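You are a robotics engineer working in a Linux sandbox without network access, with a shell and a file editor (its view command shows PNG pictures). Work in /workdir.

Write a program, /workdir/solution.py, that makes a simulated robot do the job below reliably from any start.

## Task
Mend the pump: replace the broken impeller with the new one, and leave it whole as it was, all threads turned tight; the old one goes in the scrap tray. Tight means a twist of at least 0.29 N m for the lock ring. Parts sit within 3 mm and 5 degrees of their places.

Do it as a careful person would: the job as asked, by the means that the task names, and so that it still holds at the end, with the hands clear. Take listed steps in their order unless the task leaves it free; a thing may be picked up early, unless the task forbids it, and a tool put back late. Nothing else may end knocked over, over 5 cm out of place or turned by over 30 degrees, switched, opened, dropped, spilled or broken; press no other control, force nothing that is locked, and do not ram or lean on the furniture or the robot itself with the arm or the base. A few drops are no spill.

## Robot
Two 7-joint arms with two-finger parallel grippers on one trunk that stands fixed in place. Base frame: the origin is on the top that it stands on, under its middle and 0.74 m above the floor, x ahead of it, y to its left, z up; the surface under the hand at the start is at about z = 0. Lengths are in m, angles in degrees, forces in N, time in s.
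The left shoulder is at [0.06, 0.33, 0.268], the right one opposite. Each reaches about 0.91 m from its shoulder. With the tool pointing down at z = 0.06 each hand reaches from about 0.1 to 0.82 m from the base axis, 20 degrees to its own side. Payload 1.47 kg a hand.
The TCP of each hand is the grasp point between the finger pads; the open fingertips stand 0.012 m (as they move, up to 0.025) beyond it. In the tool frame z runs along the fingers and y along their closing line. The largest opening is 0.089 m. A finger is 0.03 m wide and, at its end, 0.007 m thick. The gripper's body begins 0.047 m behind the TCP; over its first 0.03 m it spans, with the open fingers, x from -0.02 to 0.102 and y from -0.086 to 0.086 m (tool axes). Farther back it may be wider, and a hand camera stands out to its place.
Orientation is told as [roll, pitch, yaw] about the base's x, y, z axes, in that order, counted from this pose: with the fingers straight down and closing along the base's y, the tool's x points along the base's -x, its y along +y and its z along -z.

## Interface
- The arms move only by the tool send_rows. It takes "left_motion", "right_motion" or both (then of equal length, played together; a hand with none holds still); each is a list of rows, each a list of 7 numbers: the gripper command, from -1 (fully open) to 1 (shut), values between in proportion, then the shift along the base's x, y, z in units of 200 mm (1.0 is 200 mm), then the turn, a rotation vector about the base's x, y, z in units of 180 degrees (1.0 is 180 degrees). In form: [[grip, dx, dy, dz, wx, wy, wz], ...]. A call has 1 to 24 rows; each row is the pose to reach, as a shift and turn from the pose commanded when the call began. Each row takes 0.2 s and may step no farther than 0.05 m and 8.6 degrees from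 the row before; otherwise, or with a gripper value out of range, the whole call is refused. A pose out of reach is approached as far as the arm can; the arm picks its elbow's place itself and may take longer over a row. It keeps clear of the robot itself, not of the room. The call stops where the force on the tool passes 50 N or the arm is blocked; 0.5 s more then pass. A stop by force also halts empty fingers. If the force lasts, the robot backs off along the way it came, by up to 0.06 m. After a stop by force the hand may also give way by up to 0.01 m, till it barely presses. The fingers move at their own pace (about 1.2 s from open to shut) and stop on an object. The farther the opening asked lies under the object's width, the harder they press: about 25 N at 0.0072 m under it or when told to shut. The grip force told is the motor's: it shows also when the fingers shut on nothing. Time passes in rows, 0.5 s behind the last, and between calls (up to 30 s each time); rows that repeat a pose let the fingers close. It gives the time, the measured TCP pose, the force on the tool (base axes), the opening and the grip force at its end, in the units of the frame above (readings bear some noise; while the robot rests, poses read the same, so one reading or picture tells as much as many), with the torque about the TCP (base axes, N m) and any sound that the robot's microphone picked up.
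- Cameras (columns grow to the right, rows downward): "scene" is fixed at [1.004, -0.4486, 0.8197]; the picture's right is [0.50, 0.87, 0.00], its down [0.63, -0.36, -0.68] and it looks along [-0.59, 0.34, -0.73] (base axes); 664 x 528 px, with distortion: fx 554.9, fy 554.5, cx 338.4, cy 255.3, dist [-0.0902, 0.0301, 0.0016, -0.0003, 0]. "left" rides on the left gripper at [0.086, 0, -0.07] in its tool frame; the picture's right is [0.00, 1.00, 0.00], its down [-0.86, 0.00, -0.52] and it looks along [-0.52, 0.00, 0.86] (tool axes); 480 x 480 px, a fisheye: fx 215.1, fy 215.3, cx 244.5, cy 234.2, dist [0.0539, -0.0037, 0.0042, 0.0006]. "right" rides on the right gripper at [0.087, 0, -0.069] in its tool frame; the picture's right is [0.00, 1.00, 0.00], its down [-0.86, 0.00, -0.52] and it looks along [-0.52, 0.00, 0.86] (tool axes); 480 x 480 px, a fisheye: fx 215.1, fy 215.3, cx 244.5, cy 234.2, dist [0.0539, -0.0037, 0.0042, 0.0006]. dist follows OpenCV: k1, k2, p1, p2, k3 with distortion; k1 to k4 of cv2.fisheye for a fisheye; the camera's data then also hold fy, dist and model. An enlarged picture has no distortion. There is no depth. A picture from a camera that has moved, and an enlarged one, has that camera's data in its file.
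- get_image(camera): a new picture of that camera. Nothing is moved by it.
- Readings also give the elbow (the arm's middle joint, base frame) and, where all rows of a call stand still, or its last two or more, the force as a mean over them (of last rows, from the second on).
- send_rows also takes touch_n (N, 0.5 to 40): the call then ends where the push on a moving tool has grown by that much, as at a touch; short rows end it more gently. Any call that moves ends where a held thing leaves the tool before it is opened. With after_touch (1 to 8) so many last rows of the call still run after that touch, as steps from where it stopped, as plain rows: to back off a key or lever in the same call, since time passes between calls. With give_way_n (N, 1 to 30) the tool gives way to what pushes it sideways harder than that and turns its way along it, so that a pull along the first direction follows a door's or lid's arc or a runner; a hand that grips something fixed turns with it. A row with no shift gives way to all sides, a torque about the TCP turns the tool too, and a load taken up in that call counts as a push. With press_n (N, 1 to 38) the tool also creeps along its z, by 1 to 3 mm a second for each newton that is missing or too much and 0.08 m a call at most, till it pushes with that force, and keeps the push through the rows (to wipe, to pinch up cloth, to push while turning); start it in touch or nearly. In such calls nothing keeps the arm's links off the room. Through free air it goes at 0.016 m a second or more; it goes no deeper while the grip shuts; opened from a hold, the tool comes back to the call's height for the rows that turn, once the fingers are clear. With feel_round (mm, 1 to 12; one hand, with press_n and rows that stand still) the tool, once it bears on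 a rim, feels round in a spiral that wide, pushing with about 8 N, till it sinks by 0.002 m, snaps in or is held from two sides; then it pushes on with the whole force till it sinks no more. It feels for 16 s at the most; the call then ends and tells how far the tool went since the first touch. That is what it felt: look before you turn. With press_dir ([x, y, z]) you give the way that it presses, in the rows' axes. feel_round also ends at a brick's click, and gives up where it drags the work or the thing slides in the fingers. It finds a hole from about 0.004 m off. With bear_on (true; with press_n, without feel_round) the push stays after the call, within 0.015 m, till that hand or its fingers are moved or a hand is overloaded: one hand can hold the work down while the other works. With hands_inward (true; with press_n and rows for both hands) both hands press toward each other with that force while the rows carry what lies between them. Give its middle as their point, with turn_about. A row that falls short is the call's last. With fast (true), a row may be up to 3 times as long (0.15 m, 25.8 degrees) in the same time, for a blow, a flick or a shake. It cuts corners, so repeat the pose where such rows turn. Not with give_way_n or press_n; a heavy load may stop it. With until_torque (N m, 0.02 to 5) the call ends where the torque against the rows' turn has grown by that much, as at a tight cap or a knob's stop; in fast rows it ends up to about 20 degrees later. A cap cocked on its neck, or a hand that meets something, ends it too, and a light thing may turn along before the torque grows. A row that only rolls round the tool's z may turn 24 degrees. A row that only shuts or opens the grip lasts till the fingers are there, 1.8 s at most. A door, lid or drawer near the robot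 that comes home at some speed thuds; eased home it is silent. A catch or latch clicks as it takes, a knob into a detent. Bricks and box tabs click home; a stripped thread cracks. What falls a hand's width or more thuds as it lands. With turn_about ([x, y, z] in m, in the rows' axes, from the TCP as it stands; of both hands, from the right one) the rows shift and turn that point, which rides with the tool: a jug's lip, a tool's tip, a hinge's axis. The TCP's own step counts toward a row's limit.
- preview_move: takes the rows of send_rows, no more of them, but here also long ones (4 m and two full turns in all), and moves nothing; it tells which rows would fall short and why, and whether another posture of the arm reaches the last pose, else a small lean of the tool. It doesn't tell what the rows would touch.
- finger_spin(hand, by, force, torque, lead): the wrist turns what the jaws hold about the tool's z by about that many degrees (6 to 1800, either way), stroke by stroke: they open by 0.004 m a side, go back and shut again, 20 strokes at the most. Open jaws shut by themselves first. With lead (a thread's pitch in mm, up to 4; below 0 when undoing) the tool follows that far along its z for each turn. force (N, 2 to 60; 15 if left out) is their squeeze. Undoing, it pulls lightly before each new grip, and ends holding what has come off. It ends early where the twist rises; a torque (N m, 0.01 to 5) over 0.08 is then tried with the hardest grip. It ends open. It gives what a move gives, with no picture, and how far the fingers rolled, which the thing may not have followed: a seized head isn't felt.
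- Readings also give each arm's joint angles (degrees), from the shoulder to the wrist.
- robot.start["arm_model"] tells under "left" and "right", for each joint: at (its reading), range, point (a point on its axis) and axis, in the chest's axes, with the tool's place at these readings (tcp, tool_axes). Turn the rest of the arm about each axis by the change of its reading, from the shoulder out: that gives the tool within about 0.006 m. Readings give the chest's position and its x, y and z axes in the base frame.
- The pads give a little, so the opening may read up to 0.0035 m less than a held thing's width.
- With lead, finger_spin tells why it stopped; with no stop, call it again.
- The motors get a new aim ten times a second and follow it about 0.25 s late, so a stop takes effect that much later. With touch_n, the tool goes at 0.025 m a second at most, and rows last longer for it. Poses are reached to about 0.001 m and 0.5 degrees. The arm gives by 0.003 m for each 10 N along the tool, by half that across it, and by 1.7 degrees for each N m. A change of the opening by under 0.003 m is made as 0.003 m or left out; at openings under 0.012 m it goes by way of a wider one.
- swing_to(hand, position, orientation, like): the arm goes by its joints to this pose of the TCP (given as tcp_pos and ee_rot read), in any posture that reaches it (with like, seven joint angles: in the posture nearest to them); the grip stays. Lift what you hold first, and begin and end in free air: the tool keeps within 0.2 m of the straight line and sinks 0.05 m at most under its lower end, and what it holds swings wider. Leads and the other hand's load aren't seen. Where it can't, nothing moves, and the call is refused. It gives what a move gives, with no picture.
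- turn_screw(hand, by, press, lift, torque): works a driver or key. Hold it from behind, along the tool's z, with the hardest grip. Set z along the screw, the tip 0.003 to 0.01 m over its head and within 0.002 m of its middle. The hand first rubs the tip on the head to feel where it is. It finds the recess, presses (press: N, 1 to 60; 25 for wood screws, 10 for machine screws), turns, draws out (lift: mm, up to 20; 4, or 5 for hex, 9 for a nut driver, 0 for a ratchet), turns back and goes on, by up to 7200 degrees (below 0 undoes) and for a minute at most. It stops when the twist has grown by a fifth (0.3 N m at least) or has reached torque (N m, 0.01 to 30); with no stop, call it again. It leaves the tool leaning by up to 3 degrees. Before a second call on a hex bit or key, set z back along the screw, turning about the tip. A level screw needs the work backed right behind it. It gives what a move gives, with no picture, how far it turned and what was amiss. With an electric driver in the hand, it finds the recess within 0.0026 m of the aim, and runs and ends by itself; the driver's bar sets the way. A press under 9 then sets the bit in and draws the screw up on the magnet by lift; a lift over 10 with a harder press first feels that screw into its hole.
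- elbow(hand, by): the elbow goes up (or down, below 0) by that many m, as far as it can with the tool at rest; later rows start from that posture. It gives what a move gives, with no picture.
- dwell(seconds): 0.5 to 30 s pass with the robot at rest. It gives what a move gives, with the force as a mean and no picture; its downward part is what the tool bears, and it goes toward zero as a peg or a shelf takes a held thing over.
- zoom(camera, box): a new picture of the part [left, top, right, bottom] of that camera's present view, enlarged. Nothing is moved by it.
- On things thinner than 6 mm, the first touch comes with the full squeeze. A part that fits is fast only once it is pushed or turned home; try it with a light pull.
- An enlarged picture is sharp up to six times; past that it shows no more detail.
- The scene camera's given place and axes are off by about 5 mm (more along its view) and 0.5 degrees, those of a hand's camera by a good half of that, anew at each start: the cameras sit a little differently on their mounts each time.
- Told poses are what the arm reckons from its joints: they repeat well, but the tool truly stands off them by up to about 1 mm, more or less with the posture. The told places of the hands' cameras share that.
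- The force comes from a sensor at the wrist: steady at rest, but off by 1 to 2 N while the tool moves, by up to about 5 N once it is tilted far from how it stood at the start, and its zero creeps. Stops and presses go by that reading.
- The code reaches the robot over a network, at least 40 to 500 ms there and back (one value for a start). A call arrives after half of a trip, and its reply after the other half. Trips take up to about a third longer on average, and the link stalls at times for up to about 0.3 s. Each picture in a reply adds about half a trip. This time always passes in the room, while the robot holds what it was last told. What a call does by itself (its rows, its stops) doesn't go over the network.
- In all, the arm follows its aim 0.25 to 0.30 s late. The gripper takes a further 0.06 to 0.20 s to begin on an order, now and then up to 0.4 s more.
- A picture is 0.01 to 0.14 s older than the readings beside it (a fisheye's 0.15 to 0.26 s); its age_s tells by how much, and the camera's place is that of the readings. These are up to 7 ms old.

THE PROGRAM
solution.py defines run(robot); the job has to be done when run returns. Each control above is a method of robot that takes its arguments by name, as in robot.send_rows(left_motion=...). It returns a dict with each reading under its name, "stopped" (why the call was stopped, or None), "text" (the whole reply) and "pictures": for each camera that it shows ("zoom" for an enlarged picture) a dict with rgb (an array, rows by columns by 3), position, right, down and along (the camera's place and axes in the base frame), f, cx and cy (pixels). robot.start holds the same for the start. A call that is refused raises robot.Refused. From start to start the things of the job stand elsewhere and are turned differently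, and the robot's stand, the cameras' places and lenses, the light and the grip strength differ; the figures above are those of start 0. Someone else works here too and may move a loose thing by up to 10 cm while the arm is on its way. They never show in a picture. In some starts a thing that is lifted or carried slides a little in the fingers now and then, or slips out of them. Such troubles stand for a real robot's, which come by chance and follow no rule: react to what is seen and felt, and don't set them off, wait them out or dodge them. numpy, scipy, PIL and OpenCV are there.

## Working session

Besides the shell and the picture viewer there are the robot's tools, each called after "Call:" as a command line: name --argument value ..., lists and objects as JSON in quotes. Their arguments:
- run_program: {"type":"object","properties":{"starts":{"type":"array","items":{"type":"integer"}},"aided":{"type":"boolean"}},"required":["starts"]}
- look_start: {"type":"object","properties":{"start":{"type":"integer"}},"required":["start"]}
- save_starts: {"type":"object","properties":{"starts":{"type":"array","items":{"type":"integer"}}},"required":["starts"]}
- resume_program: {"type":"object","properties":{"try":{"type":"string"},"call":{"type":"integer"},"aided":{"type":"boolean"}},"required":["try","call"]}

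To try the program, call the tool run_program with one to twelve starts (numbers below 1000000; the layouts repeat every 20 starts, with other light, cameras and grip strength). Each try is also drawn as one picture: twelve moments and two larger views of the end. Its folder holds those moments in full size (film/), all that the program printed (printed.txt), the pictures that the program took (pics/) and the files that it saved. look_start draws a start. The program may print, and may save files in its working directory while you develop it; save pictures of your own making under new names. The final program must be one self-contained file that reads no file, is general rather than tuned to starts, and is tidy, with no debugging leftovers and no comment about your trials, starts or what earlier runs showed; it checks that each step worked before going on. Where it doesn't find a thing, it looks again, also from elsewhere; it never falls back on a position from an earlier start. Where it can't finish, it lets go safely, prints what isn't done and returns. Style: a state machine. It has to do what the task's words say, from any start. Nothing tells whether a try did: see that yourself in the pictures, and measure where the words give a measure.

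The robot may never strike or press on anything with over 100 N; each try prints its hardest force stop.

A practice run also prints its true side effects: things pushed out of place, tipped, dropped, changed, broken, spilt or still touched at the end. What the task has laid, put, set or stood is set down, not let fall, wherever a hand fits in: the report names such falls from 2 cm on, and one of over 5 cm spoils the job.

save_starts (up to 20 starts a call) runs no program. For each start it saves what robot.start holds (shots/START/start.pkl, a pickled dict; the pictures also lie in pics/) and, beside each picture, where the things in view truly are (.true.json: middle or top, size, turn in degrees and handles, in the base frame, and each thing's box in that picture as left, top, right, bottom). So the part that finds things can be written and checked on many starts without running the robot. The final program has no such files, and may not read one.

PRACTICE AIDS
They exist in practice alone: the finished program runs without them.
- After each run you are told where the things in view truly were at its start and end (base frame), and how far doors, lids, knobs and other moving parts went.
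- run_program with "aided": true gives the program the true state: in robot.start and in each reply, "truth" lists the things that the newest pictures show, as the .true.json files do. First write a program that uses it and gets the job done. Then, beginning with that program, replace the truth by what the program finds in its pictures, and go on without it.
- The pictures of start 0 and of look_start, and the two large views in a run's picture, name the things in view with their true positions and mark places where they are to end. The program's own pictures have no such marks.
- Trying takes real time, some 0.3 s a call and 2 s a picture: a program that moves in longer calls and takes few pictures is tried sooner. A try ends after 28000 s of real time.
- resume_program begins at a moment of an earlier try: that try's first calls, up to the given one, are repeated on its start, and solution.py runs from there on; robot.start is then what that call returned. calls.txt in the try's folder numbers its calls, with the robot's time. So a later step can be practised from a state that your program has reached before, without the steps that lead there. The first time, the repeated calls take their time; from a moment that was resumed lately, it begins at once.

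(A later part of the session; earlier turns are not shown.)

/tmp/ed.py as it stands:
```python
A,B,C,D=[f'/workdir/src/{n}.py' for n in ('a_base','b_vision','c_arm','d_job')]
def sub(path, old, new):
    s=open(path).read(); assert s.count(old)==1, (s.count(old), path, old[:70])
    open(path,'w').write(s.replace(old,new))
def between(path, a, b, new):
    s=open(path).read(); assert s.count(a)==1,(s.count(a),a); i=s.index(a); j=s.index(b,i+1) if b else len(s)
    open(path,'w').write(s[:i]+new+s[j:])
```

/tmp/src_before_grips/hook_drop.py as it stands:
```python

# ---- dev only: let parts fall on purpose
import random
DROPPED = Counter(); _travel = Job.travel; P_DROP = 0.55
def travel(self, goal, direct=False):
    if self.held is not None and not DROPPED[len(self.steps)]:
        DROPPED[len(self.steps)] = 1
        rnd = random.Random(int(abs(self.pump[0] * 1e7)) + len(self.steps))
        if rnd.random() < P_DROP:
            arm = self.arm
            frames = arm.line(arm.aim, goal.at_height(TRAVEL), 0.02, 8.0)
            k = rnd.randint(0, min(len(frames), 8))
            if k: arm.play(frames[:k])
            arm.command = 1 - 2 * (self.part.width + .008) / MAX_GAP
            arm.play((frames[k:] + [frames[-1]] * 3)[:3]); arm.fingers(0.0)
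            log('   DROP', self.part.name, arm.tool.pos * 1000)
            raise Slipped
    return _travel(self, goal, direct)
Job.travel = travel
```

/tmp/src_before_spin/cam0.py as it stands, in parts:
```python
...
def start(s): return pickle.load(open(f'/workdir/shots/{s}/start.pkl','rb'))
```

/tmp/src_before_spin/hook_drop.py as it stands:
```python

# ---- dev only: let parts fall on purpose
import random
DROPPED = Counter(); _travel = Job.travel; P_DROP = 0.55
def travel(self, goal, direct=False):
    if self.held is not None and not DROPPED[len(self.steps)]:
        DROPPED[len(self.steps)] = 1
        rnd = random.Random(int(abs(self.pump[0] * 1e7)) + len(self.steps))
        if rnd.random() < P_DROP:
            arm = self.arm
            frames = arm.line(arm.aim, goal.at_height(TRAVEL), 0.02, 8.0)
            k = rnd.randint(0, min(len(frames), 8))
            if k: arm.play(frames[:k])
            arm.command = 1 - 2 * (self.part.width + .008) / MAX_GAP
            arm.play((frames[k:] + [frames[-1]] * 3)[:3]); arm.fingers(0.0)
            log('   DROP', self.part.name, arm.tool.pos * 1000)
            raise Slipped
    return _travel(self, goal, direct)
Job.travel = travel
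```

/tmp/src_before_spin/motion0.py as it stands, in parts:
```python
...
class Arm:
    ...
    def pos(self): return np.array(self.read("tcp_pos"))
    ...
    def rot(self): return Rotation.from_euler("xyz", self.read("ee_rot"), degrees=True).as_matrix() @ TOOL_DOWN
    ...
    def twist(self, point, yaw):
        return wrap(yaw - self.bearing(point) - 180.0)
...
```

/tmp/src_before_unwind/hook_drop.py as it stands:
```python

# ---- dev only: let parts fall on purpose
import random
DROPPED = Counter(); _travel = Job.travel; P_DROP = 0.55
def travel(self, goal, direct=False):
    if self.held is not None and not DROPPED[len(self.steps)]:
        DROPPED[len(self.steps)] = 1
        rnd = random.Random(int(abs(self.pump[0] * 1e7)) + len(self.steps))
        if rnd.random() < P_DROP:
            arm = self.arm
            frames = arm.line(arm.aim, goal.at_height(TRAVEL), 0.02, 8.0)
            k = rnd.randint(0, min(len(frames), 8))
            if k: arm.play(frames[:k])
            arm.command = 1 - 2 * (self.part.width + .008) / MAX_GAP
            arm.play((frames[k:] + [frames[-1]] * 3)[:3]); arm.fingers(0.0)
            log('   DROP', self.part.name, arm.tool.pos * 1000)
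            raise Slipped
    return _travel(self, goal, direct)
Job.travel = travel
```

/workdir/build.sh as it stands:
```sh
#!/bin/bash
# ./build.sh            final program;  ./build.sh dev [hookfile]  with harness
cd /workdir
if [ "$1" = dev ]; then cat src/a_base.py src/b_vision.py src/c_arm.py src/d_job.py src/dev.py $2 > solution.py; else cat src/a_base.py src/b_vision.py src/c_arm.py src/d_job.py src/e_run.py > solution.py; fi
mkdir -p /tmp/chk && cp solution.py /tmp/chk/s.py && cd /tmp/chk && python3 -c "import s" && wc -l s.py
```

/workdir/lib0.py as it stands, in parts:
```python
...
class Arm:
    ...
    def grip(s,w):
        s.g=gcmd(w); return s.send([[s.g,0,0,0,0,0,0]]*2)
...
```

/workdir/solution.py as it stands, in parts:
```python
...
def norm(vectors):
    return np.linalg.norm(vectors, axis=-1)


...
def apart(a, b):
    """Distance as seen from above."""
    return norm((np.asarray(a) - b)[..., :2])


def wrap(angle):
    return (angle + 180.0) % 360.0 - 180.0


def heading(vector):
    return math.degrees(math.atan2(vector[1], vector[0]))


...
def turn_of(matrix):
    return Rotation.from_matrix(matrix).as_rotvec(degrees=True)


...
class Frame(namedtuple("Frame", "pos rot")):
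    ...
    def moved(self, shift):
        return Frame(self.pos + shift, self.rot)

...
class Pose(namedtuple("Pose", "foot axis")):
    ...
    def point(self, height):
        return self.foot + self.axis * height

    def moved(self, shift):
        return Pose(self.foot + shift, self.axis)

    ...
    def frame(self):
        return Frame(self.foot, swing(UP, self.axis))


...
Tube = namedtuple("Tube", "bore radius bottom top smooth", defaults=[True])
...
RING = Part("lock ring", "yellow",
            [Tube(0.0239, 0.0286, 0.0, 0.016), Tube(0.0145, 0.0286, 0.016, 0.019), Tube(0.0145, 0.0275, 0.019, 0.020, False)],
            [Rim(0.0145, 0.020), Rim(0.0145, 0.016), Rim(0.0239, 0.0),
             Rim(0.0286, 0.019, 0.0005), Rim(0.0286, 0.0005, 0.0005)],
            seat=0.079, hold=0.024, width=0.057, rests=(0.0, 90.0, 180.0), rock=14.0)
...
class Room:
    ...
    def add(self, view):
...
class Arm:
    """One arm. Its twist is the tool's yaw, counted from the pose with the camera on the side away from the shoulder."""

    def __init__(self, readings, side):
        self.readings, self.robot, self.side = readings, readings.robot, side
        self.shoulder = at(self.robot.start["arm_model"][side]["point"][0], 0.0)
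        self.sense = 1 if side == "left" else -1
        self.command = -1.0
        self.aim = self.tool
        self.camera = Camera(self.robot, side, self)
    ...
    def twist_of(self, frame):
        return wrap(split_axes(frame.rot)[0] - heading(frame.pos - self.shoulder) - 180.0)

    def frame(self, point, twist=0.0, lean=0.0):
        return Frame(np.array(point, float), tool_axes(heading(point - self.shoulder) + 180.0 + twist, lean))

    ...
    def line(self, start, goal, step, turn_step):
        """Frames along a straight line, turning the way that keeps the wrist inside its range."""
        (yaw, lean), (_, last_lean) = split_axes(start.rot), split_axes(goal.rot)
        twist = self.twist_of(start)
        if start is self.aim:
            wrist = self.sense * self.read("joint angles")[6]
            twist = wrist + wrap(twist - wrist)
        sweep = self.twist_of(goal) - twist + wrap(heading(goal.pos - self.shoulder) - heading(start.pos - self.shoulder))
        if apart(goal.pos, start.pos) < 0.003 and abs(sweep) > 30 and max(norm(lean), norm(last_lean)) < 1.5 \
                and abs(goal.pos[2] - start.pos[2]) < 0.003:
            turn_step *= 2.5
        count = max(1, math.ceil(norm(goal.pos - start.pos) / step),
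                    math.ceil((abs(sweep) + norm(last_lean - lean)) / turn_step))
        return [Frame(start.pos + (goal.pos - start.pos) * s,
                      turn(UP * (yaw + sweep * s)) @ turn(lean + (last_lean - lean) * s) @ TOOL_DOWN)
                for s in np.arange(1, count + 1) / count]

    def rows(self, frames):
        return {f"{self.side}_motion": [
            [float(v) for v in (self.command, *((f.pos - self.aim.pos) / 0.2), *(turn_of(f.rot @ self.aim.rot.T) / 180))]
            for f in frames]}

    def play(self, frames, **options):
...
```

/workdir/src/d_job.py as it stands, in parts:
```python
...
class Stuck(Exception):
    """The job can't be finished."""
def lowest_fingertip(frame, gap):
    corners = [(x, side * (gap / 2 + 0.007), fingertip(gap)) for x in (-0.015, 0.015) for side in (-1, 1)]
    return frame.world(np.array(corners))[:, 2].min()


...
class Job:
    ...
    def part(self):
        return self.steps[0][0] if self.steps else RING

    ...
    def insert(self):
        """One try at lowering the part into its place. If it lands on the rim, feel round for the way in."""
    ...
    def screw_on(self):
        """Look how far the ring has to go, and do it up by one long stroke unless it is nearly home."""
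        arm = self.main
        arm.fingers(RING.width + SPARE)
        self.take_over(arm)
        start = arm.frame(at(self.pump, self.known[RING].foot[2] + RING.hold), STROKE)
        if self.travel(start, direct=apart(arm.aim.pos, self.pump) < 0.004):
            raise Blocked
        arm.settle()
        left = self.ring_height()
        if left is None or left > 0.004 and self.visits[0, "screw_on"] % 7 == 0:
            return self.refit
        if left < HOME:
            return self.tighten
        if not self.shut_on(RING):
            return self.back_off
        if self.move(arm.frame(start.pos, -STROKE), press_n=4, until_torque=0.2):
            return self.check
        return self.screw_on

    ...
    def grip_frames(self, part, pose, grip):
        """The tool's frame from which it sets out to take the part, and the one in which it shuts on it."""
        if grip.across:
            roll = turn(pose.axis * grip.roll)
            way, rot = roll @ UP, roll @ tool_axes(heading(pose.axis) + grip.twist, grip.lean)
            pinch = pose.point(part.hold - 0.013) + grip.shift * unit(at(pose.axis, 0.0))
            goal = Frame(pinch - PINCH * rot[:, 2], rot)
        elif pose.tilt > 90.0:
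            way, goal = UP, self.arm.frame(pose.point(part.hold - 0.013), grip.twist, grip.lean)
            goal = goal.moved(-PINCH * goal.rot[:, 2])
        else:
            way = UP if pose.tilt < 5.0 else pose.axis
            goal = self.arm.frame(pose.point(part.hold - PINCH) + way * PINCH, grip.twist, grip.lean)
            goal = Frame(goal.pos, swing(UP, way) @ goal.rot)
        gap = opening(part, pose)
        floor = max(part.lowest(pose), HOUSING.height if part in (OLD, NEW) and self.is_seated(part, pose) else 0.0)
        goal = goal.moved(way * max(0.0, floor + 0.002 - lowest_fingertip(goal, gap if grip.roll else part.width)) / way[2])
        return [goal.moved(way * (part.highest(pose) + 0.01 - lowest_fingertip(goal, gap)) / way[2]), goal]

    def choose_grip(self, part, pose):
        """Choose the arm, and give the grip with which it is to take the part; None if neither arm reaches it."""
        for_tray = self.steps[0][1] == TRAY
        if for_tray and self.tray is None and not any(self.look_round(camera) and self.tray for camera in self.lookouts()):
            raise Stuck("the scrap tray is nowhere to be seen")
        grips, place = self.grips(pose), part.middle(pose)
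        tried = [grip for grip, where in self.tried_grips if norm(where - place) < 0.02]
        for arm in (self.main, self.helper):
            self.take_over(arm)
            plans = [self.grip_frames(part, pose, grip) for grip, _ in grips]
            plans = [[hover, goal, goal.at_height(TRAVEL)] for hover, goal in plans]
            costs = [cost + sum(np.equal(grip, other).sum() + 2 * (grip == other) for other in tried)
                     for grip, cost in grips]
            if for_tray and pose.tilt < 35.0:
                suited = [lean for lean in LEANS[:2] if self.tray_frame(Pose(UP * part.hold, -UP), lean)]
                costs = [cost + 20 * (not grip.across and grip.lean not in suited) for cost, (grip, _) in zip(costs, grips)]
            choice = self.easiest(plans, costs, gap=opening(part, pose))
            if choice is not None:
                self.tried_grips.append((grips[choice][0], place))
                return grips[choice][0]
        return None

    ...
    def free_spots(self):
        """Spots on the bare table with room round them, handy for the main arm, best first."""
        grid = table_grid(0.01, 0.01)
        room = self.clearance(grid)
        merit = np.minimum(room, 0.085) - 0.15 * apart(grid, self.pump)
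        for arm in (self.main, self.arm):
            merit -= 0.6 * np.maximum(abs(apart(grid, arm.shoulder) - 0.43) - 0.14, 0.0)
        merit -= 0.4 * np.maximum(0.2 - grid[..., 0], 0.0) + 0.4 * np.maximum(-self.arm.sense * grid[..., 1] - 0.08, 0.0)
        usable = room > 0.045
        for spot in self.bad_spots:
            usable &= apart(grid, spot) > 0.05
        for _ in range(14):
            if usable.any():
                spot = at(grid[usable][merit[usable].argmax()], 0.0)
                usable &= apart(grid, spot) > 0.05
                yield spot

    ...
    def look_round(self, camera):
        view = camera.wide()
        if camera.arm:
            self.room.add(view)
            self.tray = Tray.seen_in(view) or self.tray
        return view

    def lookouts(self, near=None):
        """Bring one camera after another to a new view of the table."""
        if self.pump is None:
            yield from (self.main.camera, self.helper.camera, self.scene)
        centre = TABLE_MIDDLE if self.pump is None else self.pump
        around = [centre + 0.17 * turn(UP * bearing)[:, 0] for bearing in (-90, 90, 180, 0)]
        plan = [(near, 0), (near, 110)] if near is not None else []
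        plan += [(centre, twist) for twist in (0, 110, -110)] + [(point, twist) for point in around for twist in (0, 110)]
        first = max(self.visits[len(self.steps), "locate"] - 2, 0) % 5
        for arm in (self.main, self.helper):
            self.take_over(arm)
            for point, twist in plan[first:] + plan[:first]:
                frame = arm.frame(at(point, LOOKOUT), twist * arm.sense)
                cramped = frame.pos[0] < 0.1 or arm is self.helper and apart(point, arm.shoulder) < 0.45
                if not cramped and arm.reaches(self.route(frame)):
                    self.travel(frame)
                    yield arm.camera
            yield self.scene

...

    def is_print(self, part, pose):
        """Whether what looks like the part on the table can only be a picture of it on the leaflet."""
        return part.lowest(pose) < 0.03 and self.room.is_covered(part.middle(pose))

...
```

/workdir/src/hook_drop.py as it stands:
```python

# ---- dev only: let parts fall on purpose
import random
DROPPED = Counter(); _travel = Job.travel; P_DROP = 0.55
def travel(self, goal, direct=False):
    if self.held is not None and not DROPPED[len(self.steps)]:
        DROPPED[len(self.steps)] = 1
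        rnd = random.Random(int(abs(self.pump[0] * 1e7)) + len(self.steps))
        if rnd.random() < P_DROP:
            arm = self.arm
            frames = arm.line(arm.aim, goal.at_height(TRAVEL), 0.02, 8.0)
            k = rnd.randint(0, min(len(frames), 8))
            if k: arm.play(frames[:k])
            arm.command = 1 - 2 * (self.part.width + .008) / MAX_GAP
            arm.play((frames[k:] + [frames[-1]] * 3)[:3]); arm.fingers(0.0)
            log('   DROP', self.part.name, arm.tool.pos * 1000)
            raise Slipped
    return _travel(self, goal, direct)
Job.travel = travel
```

```bash
cd /workdir && cat > /tmp/e2.py <<'E'
import sys; sys.path.insert(0,'/tmp')
from ed import *
sub(A, '''            [Tube(0.0239, 0.0286, 0.0, 0.016), Tube(0.0145, 0.0286, 0.016, 0.019), Tube(0.0145, 0.0275, 0.019, 0.020, False)],
''', '''            [Tube(0.0239, 0.0286, 0.0, 0.016), Tube(0.0145, 0.0286, 0.016, 0.019),
             Tube(0.0145, 0.0275, 0.019, 0.020, False)],
''')
sub(C, '''"""One arm. Its twist is the tool's yaw, counted from the pose with the camera on the side away from the shoulder."""''',
 '''"""One arm. Its twist is the tool's yaw, counted from the pose with the camera farthest from the shoulder."""''')
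sub(C, '''        sweep = self.twist_of(goal) - twist + wrap(heading(goal.pos - self.shoulder) - heading(start.pos - self.shoulder))
        if apart(goal.pos, start.pos) < 0.003 and abs(sweep) > 30 and max(norm(lean), norm(last_lean)) < 1.5 \\
                and abs(goal.pos[2] - start.pos[2]) < 0.003:
            turn_step *= 2.5
''', '''        slew = wrap(heading(goal.pos - self.shoulder) - heading(start.pos - self.shoulder))
        sweep = self.twist_of(goal) - twist + slew
        on_the_spot = max(apart(goal.pos, start.pos), abs(goal.pos[2] - start.pos[2])) < 0.003
        if on_the_spot and abs(sweep) > 30 and max(norm(lean), norm(last_lean)) < 1.5:
            turn_step *= 2.5
''')
sub(C, '''        return {f"{self.side}_motion": [
            [float(v) for v in (self.command, *((f.pos - self.aim.pos) / 0.2), *(turn_of(f.rot @ self.aim.rot.T) / 180))]
            for f in frames]}
''', '''        steps = [((pos - self.aim.pos) / 0.2, turn_of(rot @ self.aim.rot.T) / 180) for pos, rot in frames]
        return {f"{self.side}_motion": [[self.command, *shift.tolist(), *twist.tolist()] for shift, twist in steps]}
''')
sub(D, '''        goal = goal.moved(way * max(0.0, floor + 0.002 - lowest_fingertip(goal, gap if grip.roll else part.width)) / way[2])
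''', '''        too_deep = floor + 0.002 - lowest_fingertip(goal, gap if grip.roll else part.width)
        goal = goal.moved(way * max(too_deep, 0.0) / way[2])
''')
sub(D, '''        if for_tray and self.tray is None and not any(self.look_round(camera) and self.tray for camera in self.lookouts()):
            raise Stuck("the scrap tray is nowhere to be seen")
''', '''        if for_tray and self.tray is None:
            self.find_tray()
''')
sub(D, '''                costs = [cost + 20 * (not grip.across and grip.lean not in suited) for cost, (grip, _) in zip(costs, grips)]
''', '''                costs = np.add(costs, [0 if grip.across or grip.lean in suited else 20 for grip, _ in grips])
''')
sub(D, '''        merit -= 0.4 * np.maximum(0.2 - grid[..., 0], 0.0) + 0.4 * np.maximum(-self.arm.sense * grid[..., 1] - 0.08, 0.0)
''', '''        merit -= 0.4 * np.maximum(0.2 - grid[..., 0], 0.0)
        merit -= 0.4 * np.maximum(-self.arm.sense * grid[..., 1] - 0.08, 0.0)
''')
sub(D, '''        plan += [(centre, twist) for twist in (0, 110, -110)] + [(point, twist) for point in around for twist in (0, 110)]
''', '''        plan += [(centre, twist) for twist in (0, 110, -110)]
        plan += [(point, twist) for point in around for twist in (0, 110)]
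''')
sub(D, '''                cramped = frame.pos[0] < 0.1 or arm is self.helper and apart(point, arm.shoulder) < 0.45
''', '''                cramped = point[0] < 0.1 or (arm is self.helper and apart(point, arm.shoulder) < 0.45)
''')
sub(D, '''    def is_print(self, part, pose):''', '''    def find_tray(self):
        for camera in self.lookouts():
            self.look_round(camera)
            if self.tray:
                return
        raise Stuck("the scrap tray is nowhere to be seen")

    def is_print(self, part, pose):''')
sub(D, '''if left is None or left > 0.004 and self.visits[0, "screw_on"] % 7 == 0:''', '''if left is None or (left > 0.004 and self.visits[0, "screw_on"] % 7 == 0):''')
E
python3 /tmp/e2.py && ./build.sh && awk 'length>120{print FILENAME": "FNR": "length": "$0}' solution.py; sed -n '/def easiest/,/def grips/p' src/d_job.py
```

```text
1585 s.py
    def easiest(self, plans, costs, tries=None, gap=None):
        """The index of the cheapest plan (frames to go to in turn) within reach, counting in how crowded it is."""
        gap = gap or self.part.width + SPARE
        totals = [cost + max(self.crowding(frame, gap) for frame in plan) for plan, cost in zip(plans, costs)]
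        for index in np.argsort(totals)[:tries]:
            first, *rest = plans[index]
            if self.arm.reaches(self.route(first) + rest):
                return index
        return None

    def grips(self, pose):
```

```bash
cd /workdir && ./build.sh dev src/hook_drop.py
```

```text
1695 s.py
```

Call:
run_program --starts '[3,42,44,45,46,48,50,51]' --aided true

```text
start 3: the program ran to its end; ended at 1034 s after 757 calls; force stops 0; side effects: none; picture: runs/044_start3/film.png
truly, at the start (base frame, m): new impeller middle [0.34, 0.059, 0.035], turned 92.0 degrees; pump cover middle [0.275, 0.15, 0.108], turned -90.0 degrees; lock ring middle [0.275, 0.15, 0.089], turned -90.0 degrees; pump scrap top [0.275, 0.42, 0.004], turned -90.0 degrees; scrap tray middle [0.275, 0.42, 0.015], turned -90.0 degrees; leaflet middle [0.54, 0.147, 0.133], turned -75.0 degrees; impeller holder middle [0.24, -0.04, 0.009], turned -90.0 degrees
truly, at the end (base frame, m): pump cover middle [0.275, 0.15, 0.108], turned -91.0 degrees; lock ring middle [0.275, 0.15, 0.089], turned -61.0 degrees; broken impeller middle [0.278, 0.42, 0.02], turned -125.0 degrees; pump scrap top [0.275, 0.42, 0.004], turned -90.0 degrees; leaflet middle [0.54, 0.147, 0.133], turned -75.0 degrees; impeller holder middle [0.24, -0.04, 0.009], turned -90.0 degrees; scrap tray middle [0.275, 0.42, 0.015], turned -90.0 degrees
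The pump is mended; its lock ring was turned tight with 0.45 N m.
{'grasp': 15, 'set_down': 7, 'insert': 4, 'screw_on': 4, 'recover': 3, 'back_off': 7} MB 214 cpu 58

start 42: the program ran to its end; ended at 1091 s after 627 calls; force stops 0; side effects: pump ring on the floor; picture: runs/044_start42/film.png
truly, at the start (base frame, m): new impeller middle [0.153, -0.068, 0.035], turned 30.0 degrees; pump cover middle [0.275, 0.05, 0.108], turned -90.0 degrees; lock ring middle [0.275, 0.05, 0.089], turned -90.0 degrees; broken impeller middle [0.275, 0.05, 0.075], turned -90.0 degrees; pump scrap top [0.275, 0.32, 0.004], turned -90.0 degrees; leaflet middle [0.607, 0.079, 0.133], turned -101.0 degrees; scrap tray middle [0.275, 0.32, 0.015], turned -90.0 degrees
truly, at the end (base frame, m): new impeller middle [0.275, 0.05, 0.075], turned 55.0 degrees; pump cover middle [0.275, 0.049, 0.108], turned 68.0 degrees; broken impeller middle [0.277, 0.321, 0.02], turned -165.0 degrees; pump scrap top [0.275, 0.321, 0.004], turned -90.0 degrees; leaflet middle [0.607, 0.079, 0.133], turned -101.0 degrees
Stopped: the lock ring is nowhere to be seen. Not done: the lock ring in its place on the pump; the lock ring turned tight.
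{'grasp': 9, 'set_down': 3, 'insert': 3, 'recover': 5, 'back_off': 5} MB 226 cpu 332

start 44: the program ran to its end; ended at 945 s after 646 calls; force stops 0; side effects: none; picture: runs/044_start44/film.png
truly, at the start (base frame, m): new impeller middle [0.121, -0.143, 0.035], turned 158.0 degrees; pump cover middle [0.225, 0.0, 0.108], turned -90.0 degrees; lock ring middle [0.225, 0.0, 0.089], turned -90.0 degrees; broken impeller middle [0.225, 0.0, 0.075], turned -90.0 degrees; pump scrap top [0.225, 0.27, 0.004], turned -90.0 degrees; leaflet middle [0.539, 0.013, 0.133], turned -108.0 degrees; scrap tray middle [0.225, 0.27, 0.015], turned -90.0 degrees; impeller holder middle [0.19, -0.19, 0.009], turned -90.0 degrees
truly, at the end (base frame, m): pump cover middle [0.225, 0.0, 0.108], turned -117.0 degrees; lock ring middle [0.225, 0.0, 0.089], turned -24.0 degrees; broken impeller middle [0.229, 0.269, 0.039], turned -79.0 degrees; pump scrap top [0.225, 0.27, 0.004], turned -90.0 degrees; impeller holder middle [0.19, -0.19, 0.009], turned -90.0 degrees; leaflet middle [0.539, 0.013, 0.133], turned -108.0 degrees; scrap tray middle [0.225, 0.27, 0.015], turned -90.0 degrees
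The pump is mended; its lock ring was turned tight with 0.45 N m.
{'grasp': 11, 'set_down': 4, 'insert': 5, 'screw_on': 4, 'recover': 3, 'back_off': 3} MB 210 cpu 56

start 45: the program ran to its end; ended at 1293 s after 741 calls; force stops 0; side effects: none; picture: runs/044_start45/film.png
truly, at the start (base frame, m): new impeller middle [0.218, -0.072, 0.035], turned 117.0 degrees; pump cover middle [0.275, 0.1, 0.108], turned -90.0 degrees; lock ring middle [0.275, 0.1, 0.089], turned -90.0 degrees; pump scrap top [0.275, 0.37, 0.004], turned -90.0 degrees; leaflet middle [0.488, 0.224, 0.133], turned -89.0 degrees; scrap tray middle [0.275, 0.37, 0.015], turned -90.0 degrees; impeller holder middle [0.262, -0.07, 0.009], turned -124.0 degrees
truly, at the end (base frame, m): pump cover middle [0.275, 0.099, 0.108], turned -113.0 degrees; lock ring middle [0.825, 0.055, 0.029], turned 24.0 degrees; broken impeller middle [0.28, 0.369, 0.02], turned -39.0 degrees; pump scrap top [0.275, 0.37, 0.004], turned -90.0 degrees; leaflet middle [0.49, 0.224, 0.133], turned -89.0 degrees; impeller holder middle [0.262, -0.07, 0.009], turned -124.0 degrees
Stopped: the lock ring is nowhere to be seen. Not done: the lock ring in its place on the pump; the lock ring turned tight.
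{'grasp': 8, 'set_down': 2, 'insert': 2, 'recover': 4, 'back_off': 5} MB 231 cpu 552

start 46: the program ran to its end; ended at 1197 s after 840 calls; force stops 0; side effects: none; picture: runs/044_start46/film.png
truly, at the start (base frame, m): new impeller middle [0.661, -0.285, 0.035], turned 0.0 degrees; pump cover middle [0.55, -0.075, 0.108], turned 0.0 degrees; lock ring middle [0.55, -0.075, 0.089], turned 0.0 degrees; pump scrap top [0.28, -0.075, 0.004], turned 0.0 degrees; scrap tray middle [0.28, -0.075, 0.015], turned 0.0 degrees; leaflet middle [0.652, 0.295, 0.133], turned 20.0 degrees
truly, at the end (base frame, m): new impeller middle [0.55, -0.074, 0.075], turned -107.0 degrees; pump cover middle [0.55, -0.075, 0.108], turned 166.0 degrees; lock ring middle [0.55, -0.075, 0.089], turned 139.0 degrees; broken impeller middle [0.288, -0.071, 0.039], turned -9.0 degrees; pump scrap top [0.28, -0.075, 0.004], turned 0.0 degrees; impeller holder middle [0.74, -0.11, 0.009], turned 0.0 degrees; scrap tray middle [0.28, -0.075, 0.015], turned 0.0 degrees
The pump is mended; its lock ring was turned tight with 0.45 N m.
{'grasp': 16, 'set_down': 8, 'insert': 6, 'screw_on': 4, 'recover': 4, 'back_off': 5} MB 221 cpu 78

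start 48: the program ran to its end; ended at 849 s after 597 calls; force stops 0; side effects: none; picture: runs/044_start48/film.png
truly, at the start (base frame, m): new impeller middle [0.387, 0.033, 0.035], turned -13.0 degrees; pump cover middle [0.275, 0.1, 0.108], turned -90.0 degrees; lock ring middle [0.275, 0.1, 0.089], turned -90.0 degrees; pump scrap top [0.275, 0.37, 0.004], turned -90.0 degrees; leaflet middle [0.635, 0.161, 0.133], turned -100.0 degrees; scrap tray middle [0.275, 0.37, 0.015], turned -90.0 degrees; impeller holder middle [0.24, -0.09, 0.009], turned -90.0 degrees
truly, at the end (base frame, m): pump cover middle [0.275, 0.1, 0.108], turned -98.0 degrees; lock ring middle [0.275, 0.1, 0.089], turned 81.0 degrees; broken impeller middle [0.275, 0.363, 0.039], turned -153.0 degrees; pump scrap top [0.275, 0.37, 0.004], turned -90.0 degrees; impeller holder middle [0.24, -0.09, 0.009], turned -90.0 degrees; scrap tray middle [0.275, 0.37, 0.015], turned -90.0 degrees; leaflet middle [0.635, 0.161, 0.133], turned -100.0 degrees
The pump is mended; its lock ring was turned tight with 0.45 N m.
{'grasp': 10, 'set_down': 5, 'insert': 4, 'screw_on': 4, 'recover': 4, 'back_off': 4} MB 210 cpu 28

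start 50: the program ran to its end; ended at 635 s after 445 calls; force stops 0; side effects: none; picture: runs/044_start50/film.png
truly, at the start (base frame, m): new impeller middle [0.148, 0.019, 0.035], turned -154.0 degrees; pump cover middle [0.275, 0.1, 0.108], turned -90.0 degrees; lock ring middle [0.275, 0.1, 0.089], turned -90.0 degrees; broken impeller middle [0.275, 0.1, 0.075], turned -90.0 degrees; pump scrap top [0.275, 0.37, 0.004], turned -90.0 degrees; leaflet middle [0.504, -0.019, 0.133], turned -96.0 degrees; scrap tray middle [0.275, 0.37, 0.015], turned -90.0 degrees; impeller holder middle [0.24, -0.09, 0.009], turned -90.0 degrees
truly, at the end (base frame, m): pump cover middle [0.275, 0.1, 0.108], turned -90.0 degrees; lock ring middle [0.275, 0.1, 0.089], turned -7.0 degrees; broken impeller middle [0.276, 0.361, 0.039], turned -65.0 degrees; pump scrap top [0.275, 0.37, 0.004], turned -90.0 degrees; leaflet middle [0.504, -0.019, 0.133], turned -96.0 degrees; impeller holder middle [0.24, -0.09, 0.009], turned -90.0 degrees; scrap tray middle [0.275, 0.37, 0.015], turned -90.0 degrees
The pump is mended; its lock ring was turned tight with 0.45 N m.
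{'grasp': 6, 'set_down': 2, 'insert': 3, 'screw_on': 4} MB 214 cpu 13

start 51: the program ran to its end; ended at 893 s after 547 calls; force stops 0; side effects: none; picture: runs/044_start51/film.png
truly, at the start (base frame, m): new impeller middle [0.195, -0.051, 0.035], turned 154.0 degrees; pump cover middle [0.225, 0.05, 0.108], turned -90.0 degrees; lock ring middle [0.225, 0.05, 0.089], turned -90.0 degrees; pump scrap top [0.225, 0.32, 0.004], turned -90.0 degrees; leaflet middle [0.543, 0.108, 0.133], turned -89.0 degrees; scrap tray middle [0.225, 0.32, 0.015], turned -90.0 degrees; impeller holder middle [0.19, -0.14, 0.009], turned -90.0 degrees
truly, at the end (base frame, m): pump cover middle [0.225, 0.05, 0.108], turned 33.0 degrees; lock ring middle [0.225, 0.05, 0.089], turned 95.0 degrees; broken impeller middle [0.232, 0.319, 0.02], turned 142.0 degrees; pump scrap top [0.225, 0.32, 0.004], turned -90.0 degrees; impeller holder middle [0.19, -0.14, 0.009], turned -90.0 degrees; leaflet middle [0.544, 0.108, 0.133], turned -89.0 degrees; scrap tray middle [0.225, 0.32, 0.015], turned -90.0 degrees
The pump is mended; its lock ring was turned tight with 0.45 N m.
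{'grasp': 8, 'set_down': 2, 'insert': 4, 'screw_on': 4, 'recover': 3, 'back_off': 3} MB 218 cpu 48
```

```bash
cd /workdir; ./build.sh; python3 brief.py 044_start3 044_start42 044_start44 044_start45 044_start46 044_start48 044_start51
```

```text
1585 s.py
== 044_start3
 survey measure_pump UNWIND take_stock
   67 [6] #10 lock sc0.98 [275, 150, 88] t1/0 e1: l(0,0,0,0,0) set_down DROP
  199 [5] #13 cover sc0.88 [276, 149, 110] t0/0 e3: l(0,0,0,0,0) set_down
  250 [4] #17 broken sc0.94 [276, 150, 75] t0/0 e1: l(0,-30,0,0,0) scrap DROP
  289 [4] #19 broken sc0.81 [252, 308, 15] t77/77 e1: l(1,0,0,0,-0.004)
  317 [4] #22 broken sc0.77 [254, 311, 14] t77/78 e2: l(1,0,0,-25,0) scrap
  371 [3] #28 new sc0.92 [341, 60, 34] t0/0 e1: l(0,0,0,0,0) insert DROP
  437 [3] #36 new sc0.84 [433, 7, 15] t76/77 e1: l(1,0,-50,0,-0.004) BLOCKEDgrasp:965
  464 [3] #38 new sc0.88 [433, 8, 15] t77/77 e1: l(1,0,-50,0,0) BLOCKEDgrasp:965
  482 [3] #40 new sc0.90 [433, 7, 15] t77/77 e1: l(1,180,0,25,-0.004) set_down BLOCKEDset_down:1038 set_down
  561 [3] #50 new sc0.88 [380, 109, 15] t78/78 e1: l(1,0,-50,0,0) set_down
  622 [3] #55 new sc0.79 [162, 59, 36] t0/0 e1: l(0,0,0,0,0) insert
  695 [2] #62 cover sc0.85 [366, 14, 25] t0/0 e3: l(0,0,0,0,0) insert
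  754 [1] #68 lock sc0.96 [279, 52, 9] t179/180 e1: l(0,120,-50,0,0) set_down
  809 [1] #73 lock sc0.87 [368, 22, 28] t90/90 e1: l(1,0,-50,0,-0.004) set_down
  867 [1] #78 lock sc0.89 [391, -18, 9] t1/0 e1: l(0,0,0,0,0) insert tighten check finish
== 044_start42
 survey measure_pump UNWIND take_stock
   70 [6] #10 lock sc0.98 [276, 50, 88] t1/0 e2: l(0,0,0,0,0) set_down
  226 [5] #14 cover sc0.88 [277, 50, 110] t0/0 e3: l(0,0,0,0,0) set_down DROP
  275 [4] #19 broken sc0.95 [276, 50, 74] t0/0 e1: l(0,30,0,0,0) scrap SLIP
  313 [4] #21 broken sc0.91 [271, 198, 14] t78/77 e2: l(1,180,-22,0,-0.004) scrap
  382 [3] #27 new sc0.90 [153, -68, 34] t0/0 e1: l(0,0,0,0,0) insert
  451 [2] #33 cover sc0.97 [317, -241, 18] t106/106 e1: l(1,0,-50,-25,0) set_down DROP
  515 [2] #39 cover sc0.84 [248, -247, 25] t0/0 e3: l(0,0,0,0,0) SLIP
  550 [2] #42 cover sc0.84 [257, -247, 24] t0/0 e2: l(0,30,0,0,0) insert
  614 [1] #48 lock sc0.90 [410, 72, 4] t1/0 e6: l(0,0,0,0,0) insert DROP STUCKlocate:934
== 044_start44
 survey measure_pump UNWIND take_stock
   67 [6] #10 lock sc0.96 [224, 0, 87] t0/0 e2: l(0,0,0,0,0) set_down
  214 [5] #14 cover sc0.87 [224, -1, 110] t0/0 e2: l(0,0,0,0,0) set_down
  265 [4] #18 broken sc0.95 [224, 0, 72] t0/0 e3: l(0,30,0,0,0) scrap DROP
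  319 [4] #22 broken sc0.91 [230, 155, 33] t0/0 e3: l(0,-30,0,0,0) scrap
  381 [3] #28 new sc0.92 [120, -144, 34] t0/0 e2: l(0,0,0,0,0) insert
  451 [2] #34 cover sc0.87 [330, -60, 25] t0/0 e2: l(0,0,0,0,0) insert DROP
  517 [2] #40 cover sc0.94 [367, -217, 18] t105/105 e2: l(1,0,0,0,0) set_down
  581 [2] #45 cover sc0.93 [370, 171, 19] t105/105 e1: l(1,0,-50,0,0) set_down
  638 [2] #50 cover sc0.97 [330, -70, 23] t0/0 e2: l(0,-30,0,0,0) insert
  706 [1] #56 lock sc0.93 [350, 50, 7] t1/0 e3: l(0,0,0,0,0) insert DROP
  763 [1] #62 lock sc0.92 [336, 48, 5] t2/0 e5: l(0,30,0,0,0) insert tighten check finish
== 044_start45
 survey measure_pump UNWIND take_stock
   72 [6] #12 lock sc0.98 [274, 100, 88] t1/0 e2: l(0,0,0,0,0) set_down HIGH DROP
  348 [5] #34 cover sc0.88 [273, 99, 110] t0/0 e2: l(0,0,0,0,0) set_down DROP
  397 [4] #39 broken sc0.95 [273, 100, 73] t0/0 e3: l(0,-30,0,0,0) scrap SLIP
  434 [4] #41 broken sc0.92 [242, 200, 18] t76/77 e2: l(1,0,0,0,0) scrap
  496 [3] #47 new sc0.96 [217, -72, 34] t0/0 e2: l(0,0,0,0,0) SLIP
  526 [3] #50 new sc0.94 [216, -72, 34] t0/0 e1: l(0,60,0,0,0) insert
  593 [2] #56 cover sc0.89 [420, -98, 25] t0/0 e2: l(0,0,0,0,0) insert feel
  797 [1] #79 lock sc0.81 [419, 62, 29] t45/90 e406: l(1,0,0,-25,0) STUCKlocate:934
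== 044_start46
 survey measure_pump UNWIND take_stock
   70 [6] #10 lock sc0.98 [550, -74, 87] t1/0 e2: r(0,0,0,0,0) set_down
  216 [5] #14 cover sc0.86 [550, -73, 110] t0/0 e2: r(0,0,0,0,0) set_down DROP
  268 [4] #19 broken sc0.92 [549, -74, 74] t0/0 e2: r(0,-30,0,0,0) scrap
  325 [3] #23 new sc0.91 [661, -284, 34] t0/0 e2: r(0,0,0,0,0) insert DROP
  378 [3] #30 new sc0.90 [633, -260, 15] t77/77 e1: r(1,0,0,0,0) set_down
  438 [3] #35 new sc0.85 [431, -241, 20] t77/78 e4: r(1,0,-50,0,0) set_down
  494 [3] #40 new sc0.82 [431, -191, 34] t0/0 e1: r(0,0,0,0,0) insert
  563 [2] #46 cover sc0.90 [411, 8, 25] t0/0 e2: r(0,0,0,0,0) insert DROP
  622 [2] #52 cover sc0.93 [349, 68, 18] t106/105 e2: r(1,0,0,0,0) set_down
  681 [2] #57 cover sc0.96 [431, -168, 18] t105/105 e1: r(1,0,-50,0,0) set_down
  736 [2] #62 cover sc0.96 [442, 41, 23] t0/0 e1: r(0,0,0,0,0) insert
  801 [1] #68 lock sc0.91 [549, -208, 5] t2/0 e5: r(0,30,0,0,0) insert DROP
  865 [1] #74 lock sc0.95 [493, -180, 9] t180/179 e3: r(0,0,-50,0,0) set_down
  924 [1] #79 lock sc0.92 [555, -214, 29] t90/90 e1: r(1,0,-50,0,0) set_down
  984 [1] #84 lock sc0.88 [499, -197, 10] t1/0 e1: UNWIND r(0,-60,0,0,0)
 1024 [1] #88 lock sc0.93 [420, -162, 6] t1/0 e4: r(0,-30,0,0,0) insert feel tighten check finish
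== 044_start48
 survey measure_pump UNWIND take_stock
   68 [6] #10 lock sc0.98 [274, 102, 88] t1/0 e3: l(0,0,0,0,0) set_down DROP
  204 [5] #13 cover sc0.89 [274, 101, 111] t0/0 e3: l(0,0,0,0,0) set_down DROP
  248 [4] #16 broken sc0.89 [274, 102, 73] t0/0 e4: l(0,60,0,0,0) scrap
  306 [3] #20 new sc0.93 [388, 35, 35] t0/0 e2: l(0,0,0,0,0) insert
  370 [2] #26 cover sc0.87 [370, -45, 25] t0/0 e3: l(0,0,0,0,0) insert DROP
  423 [2] #32 cover sc0.95 [377, -66, 25] t0/0 e3: l(0,0,0,0,0) insert
  490 [1] #38 lock sc0.95 [370, 136, 9] t179/180 e3: l(0,-90,-50,0,0) set_down DROP
  542 [1] #42 lock sc0.94 [396, 125, 10] t180/180 e2: UNWIND l(0,-60,-50,0,0) set_down
  612 [1] #47 lock sc0.88 [396, 48, 29] t90/90 e1: l(1,0,-50,0,-0.004) set_down
  673 [1] #52 lock sc0.96 [378, 6, 9] t0/0 e3: l(0,0,0,0,0) insert tighten check finish
== 044_start51
 survey measure_pump UNWIND take_stock
   82 [6] #10 lock sc0.99 [226, 51, 88] t0/0 e2: l(0,0,0,0,0) set_down DROP
  243 [5] #15 cover sc0.91 [227, 50, 110] t0/0 e3: l(0,0,0,0,0) set_down HIGH
  311 [4] #19 broken sc0.95 [226, 50, 74] t0/0 e2: l(0,30,0,0,0) scrap DROP
  372 [4] #23 broken sc0.92 [235, 184, 14] t76/77 e3: l(1,180,0,-25,0) scrap
  452 [3] #29 new sc0.97 [196, -51, 34] t0/0 e2: l(0,0,0,0,0) insert
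  530 [2] #35 cover sc0.88 [361, 20, 25] t0/0 e3: UNWIND l(0,0,0,0,0) insert DROP
  609 [2] #41 cover sc0.86 [313, 110, 25] t0/0 e2: l(0,30,0,0,0) insert
  687 [1] #47 lock sc0.91 [360, 183, 5] t1/0 e5: l(0,-30,0,0,0) insert tighten check finish
```

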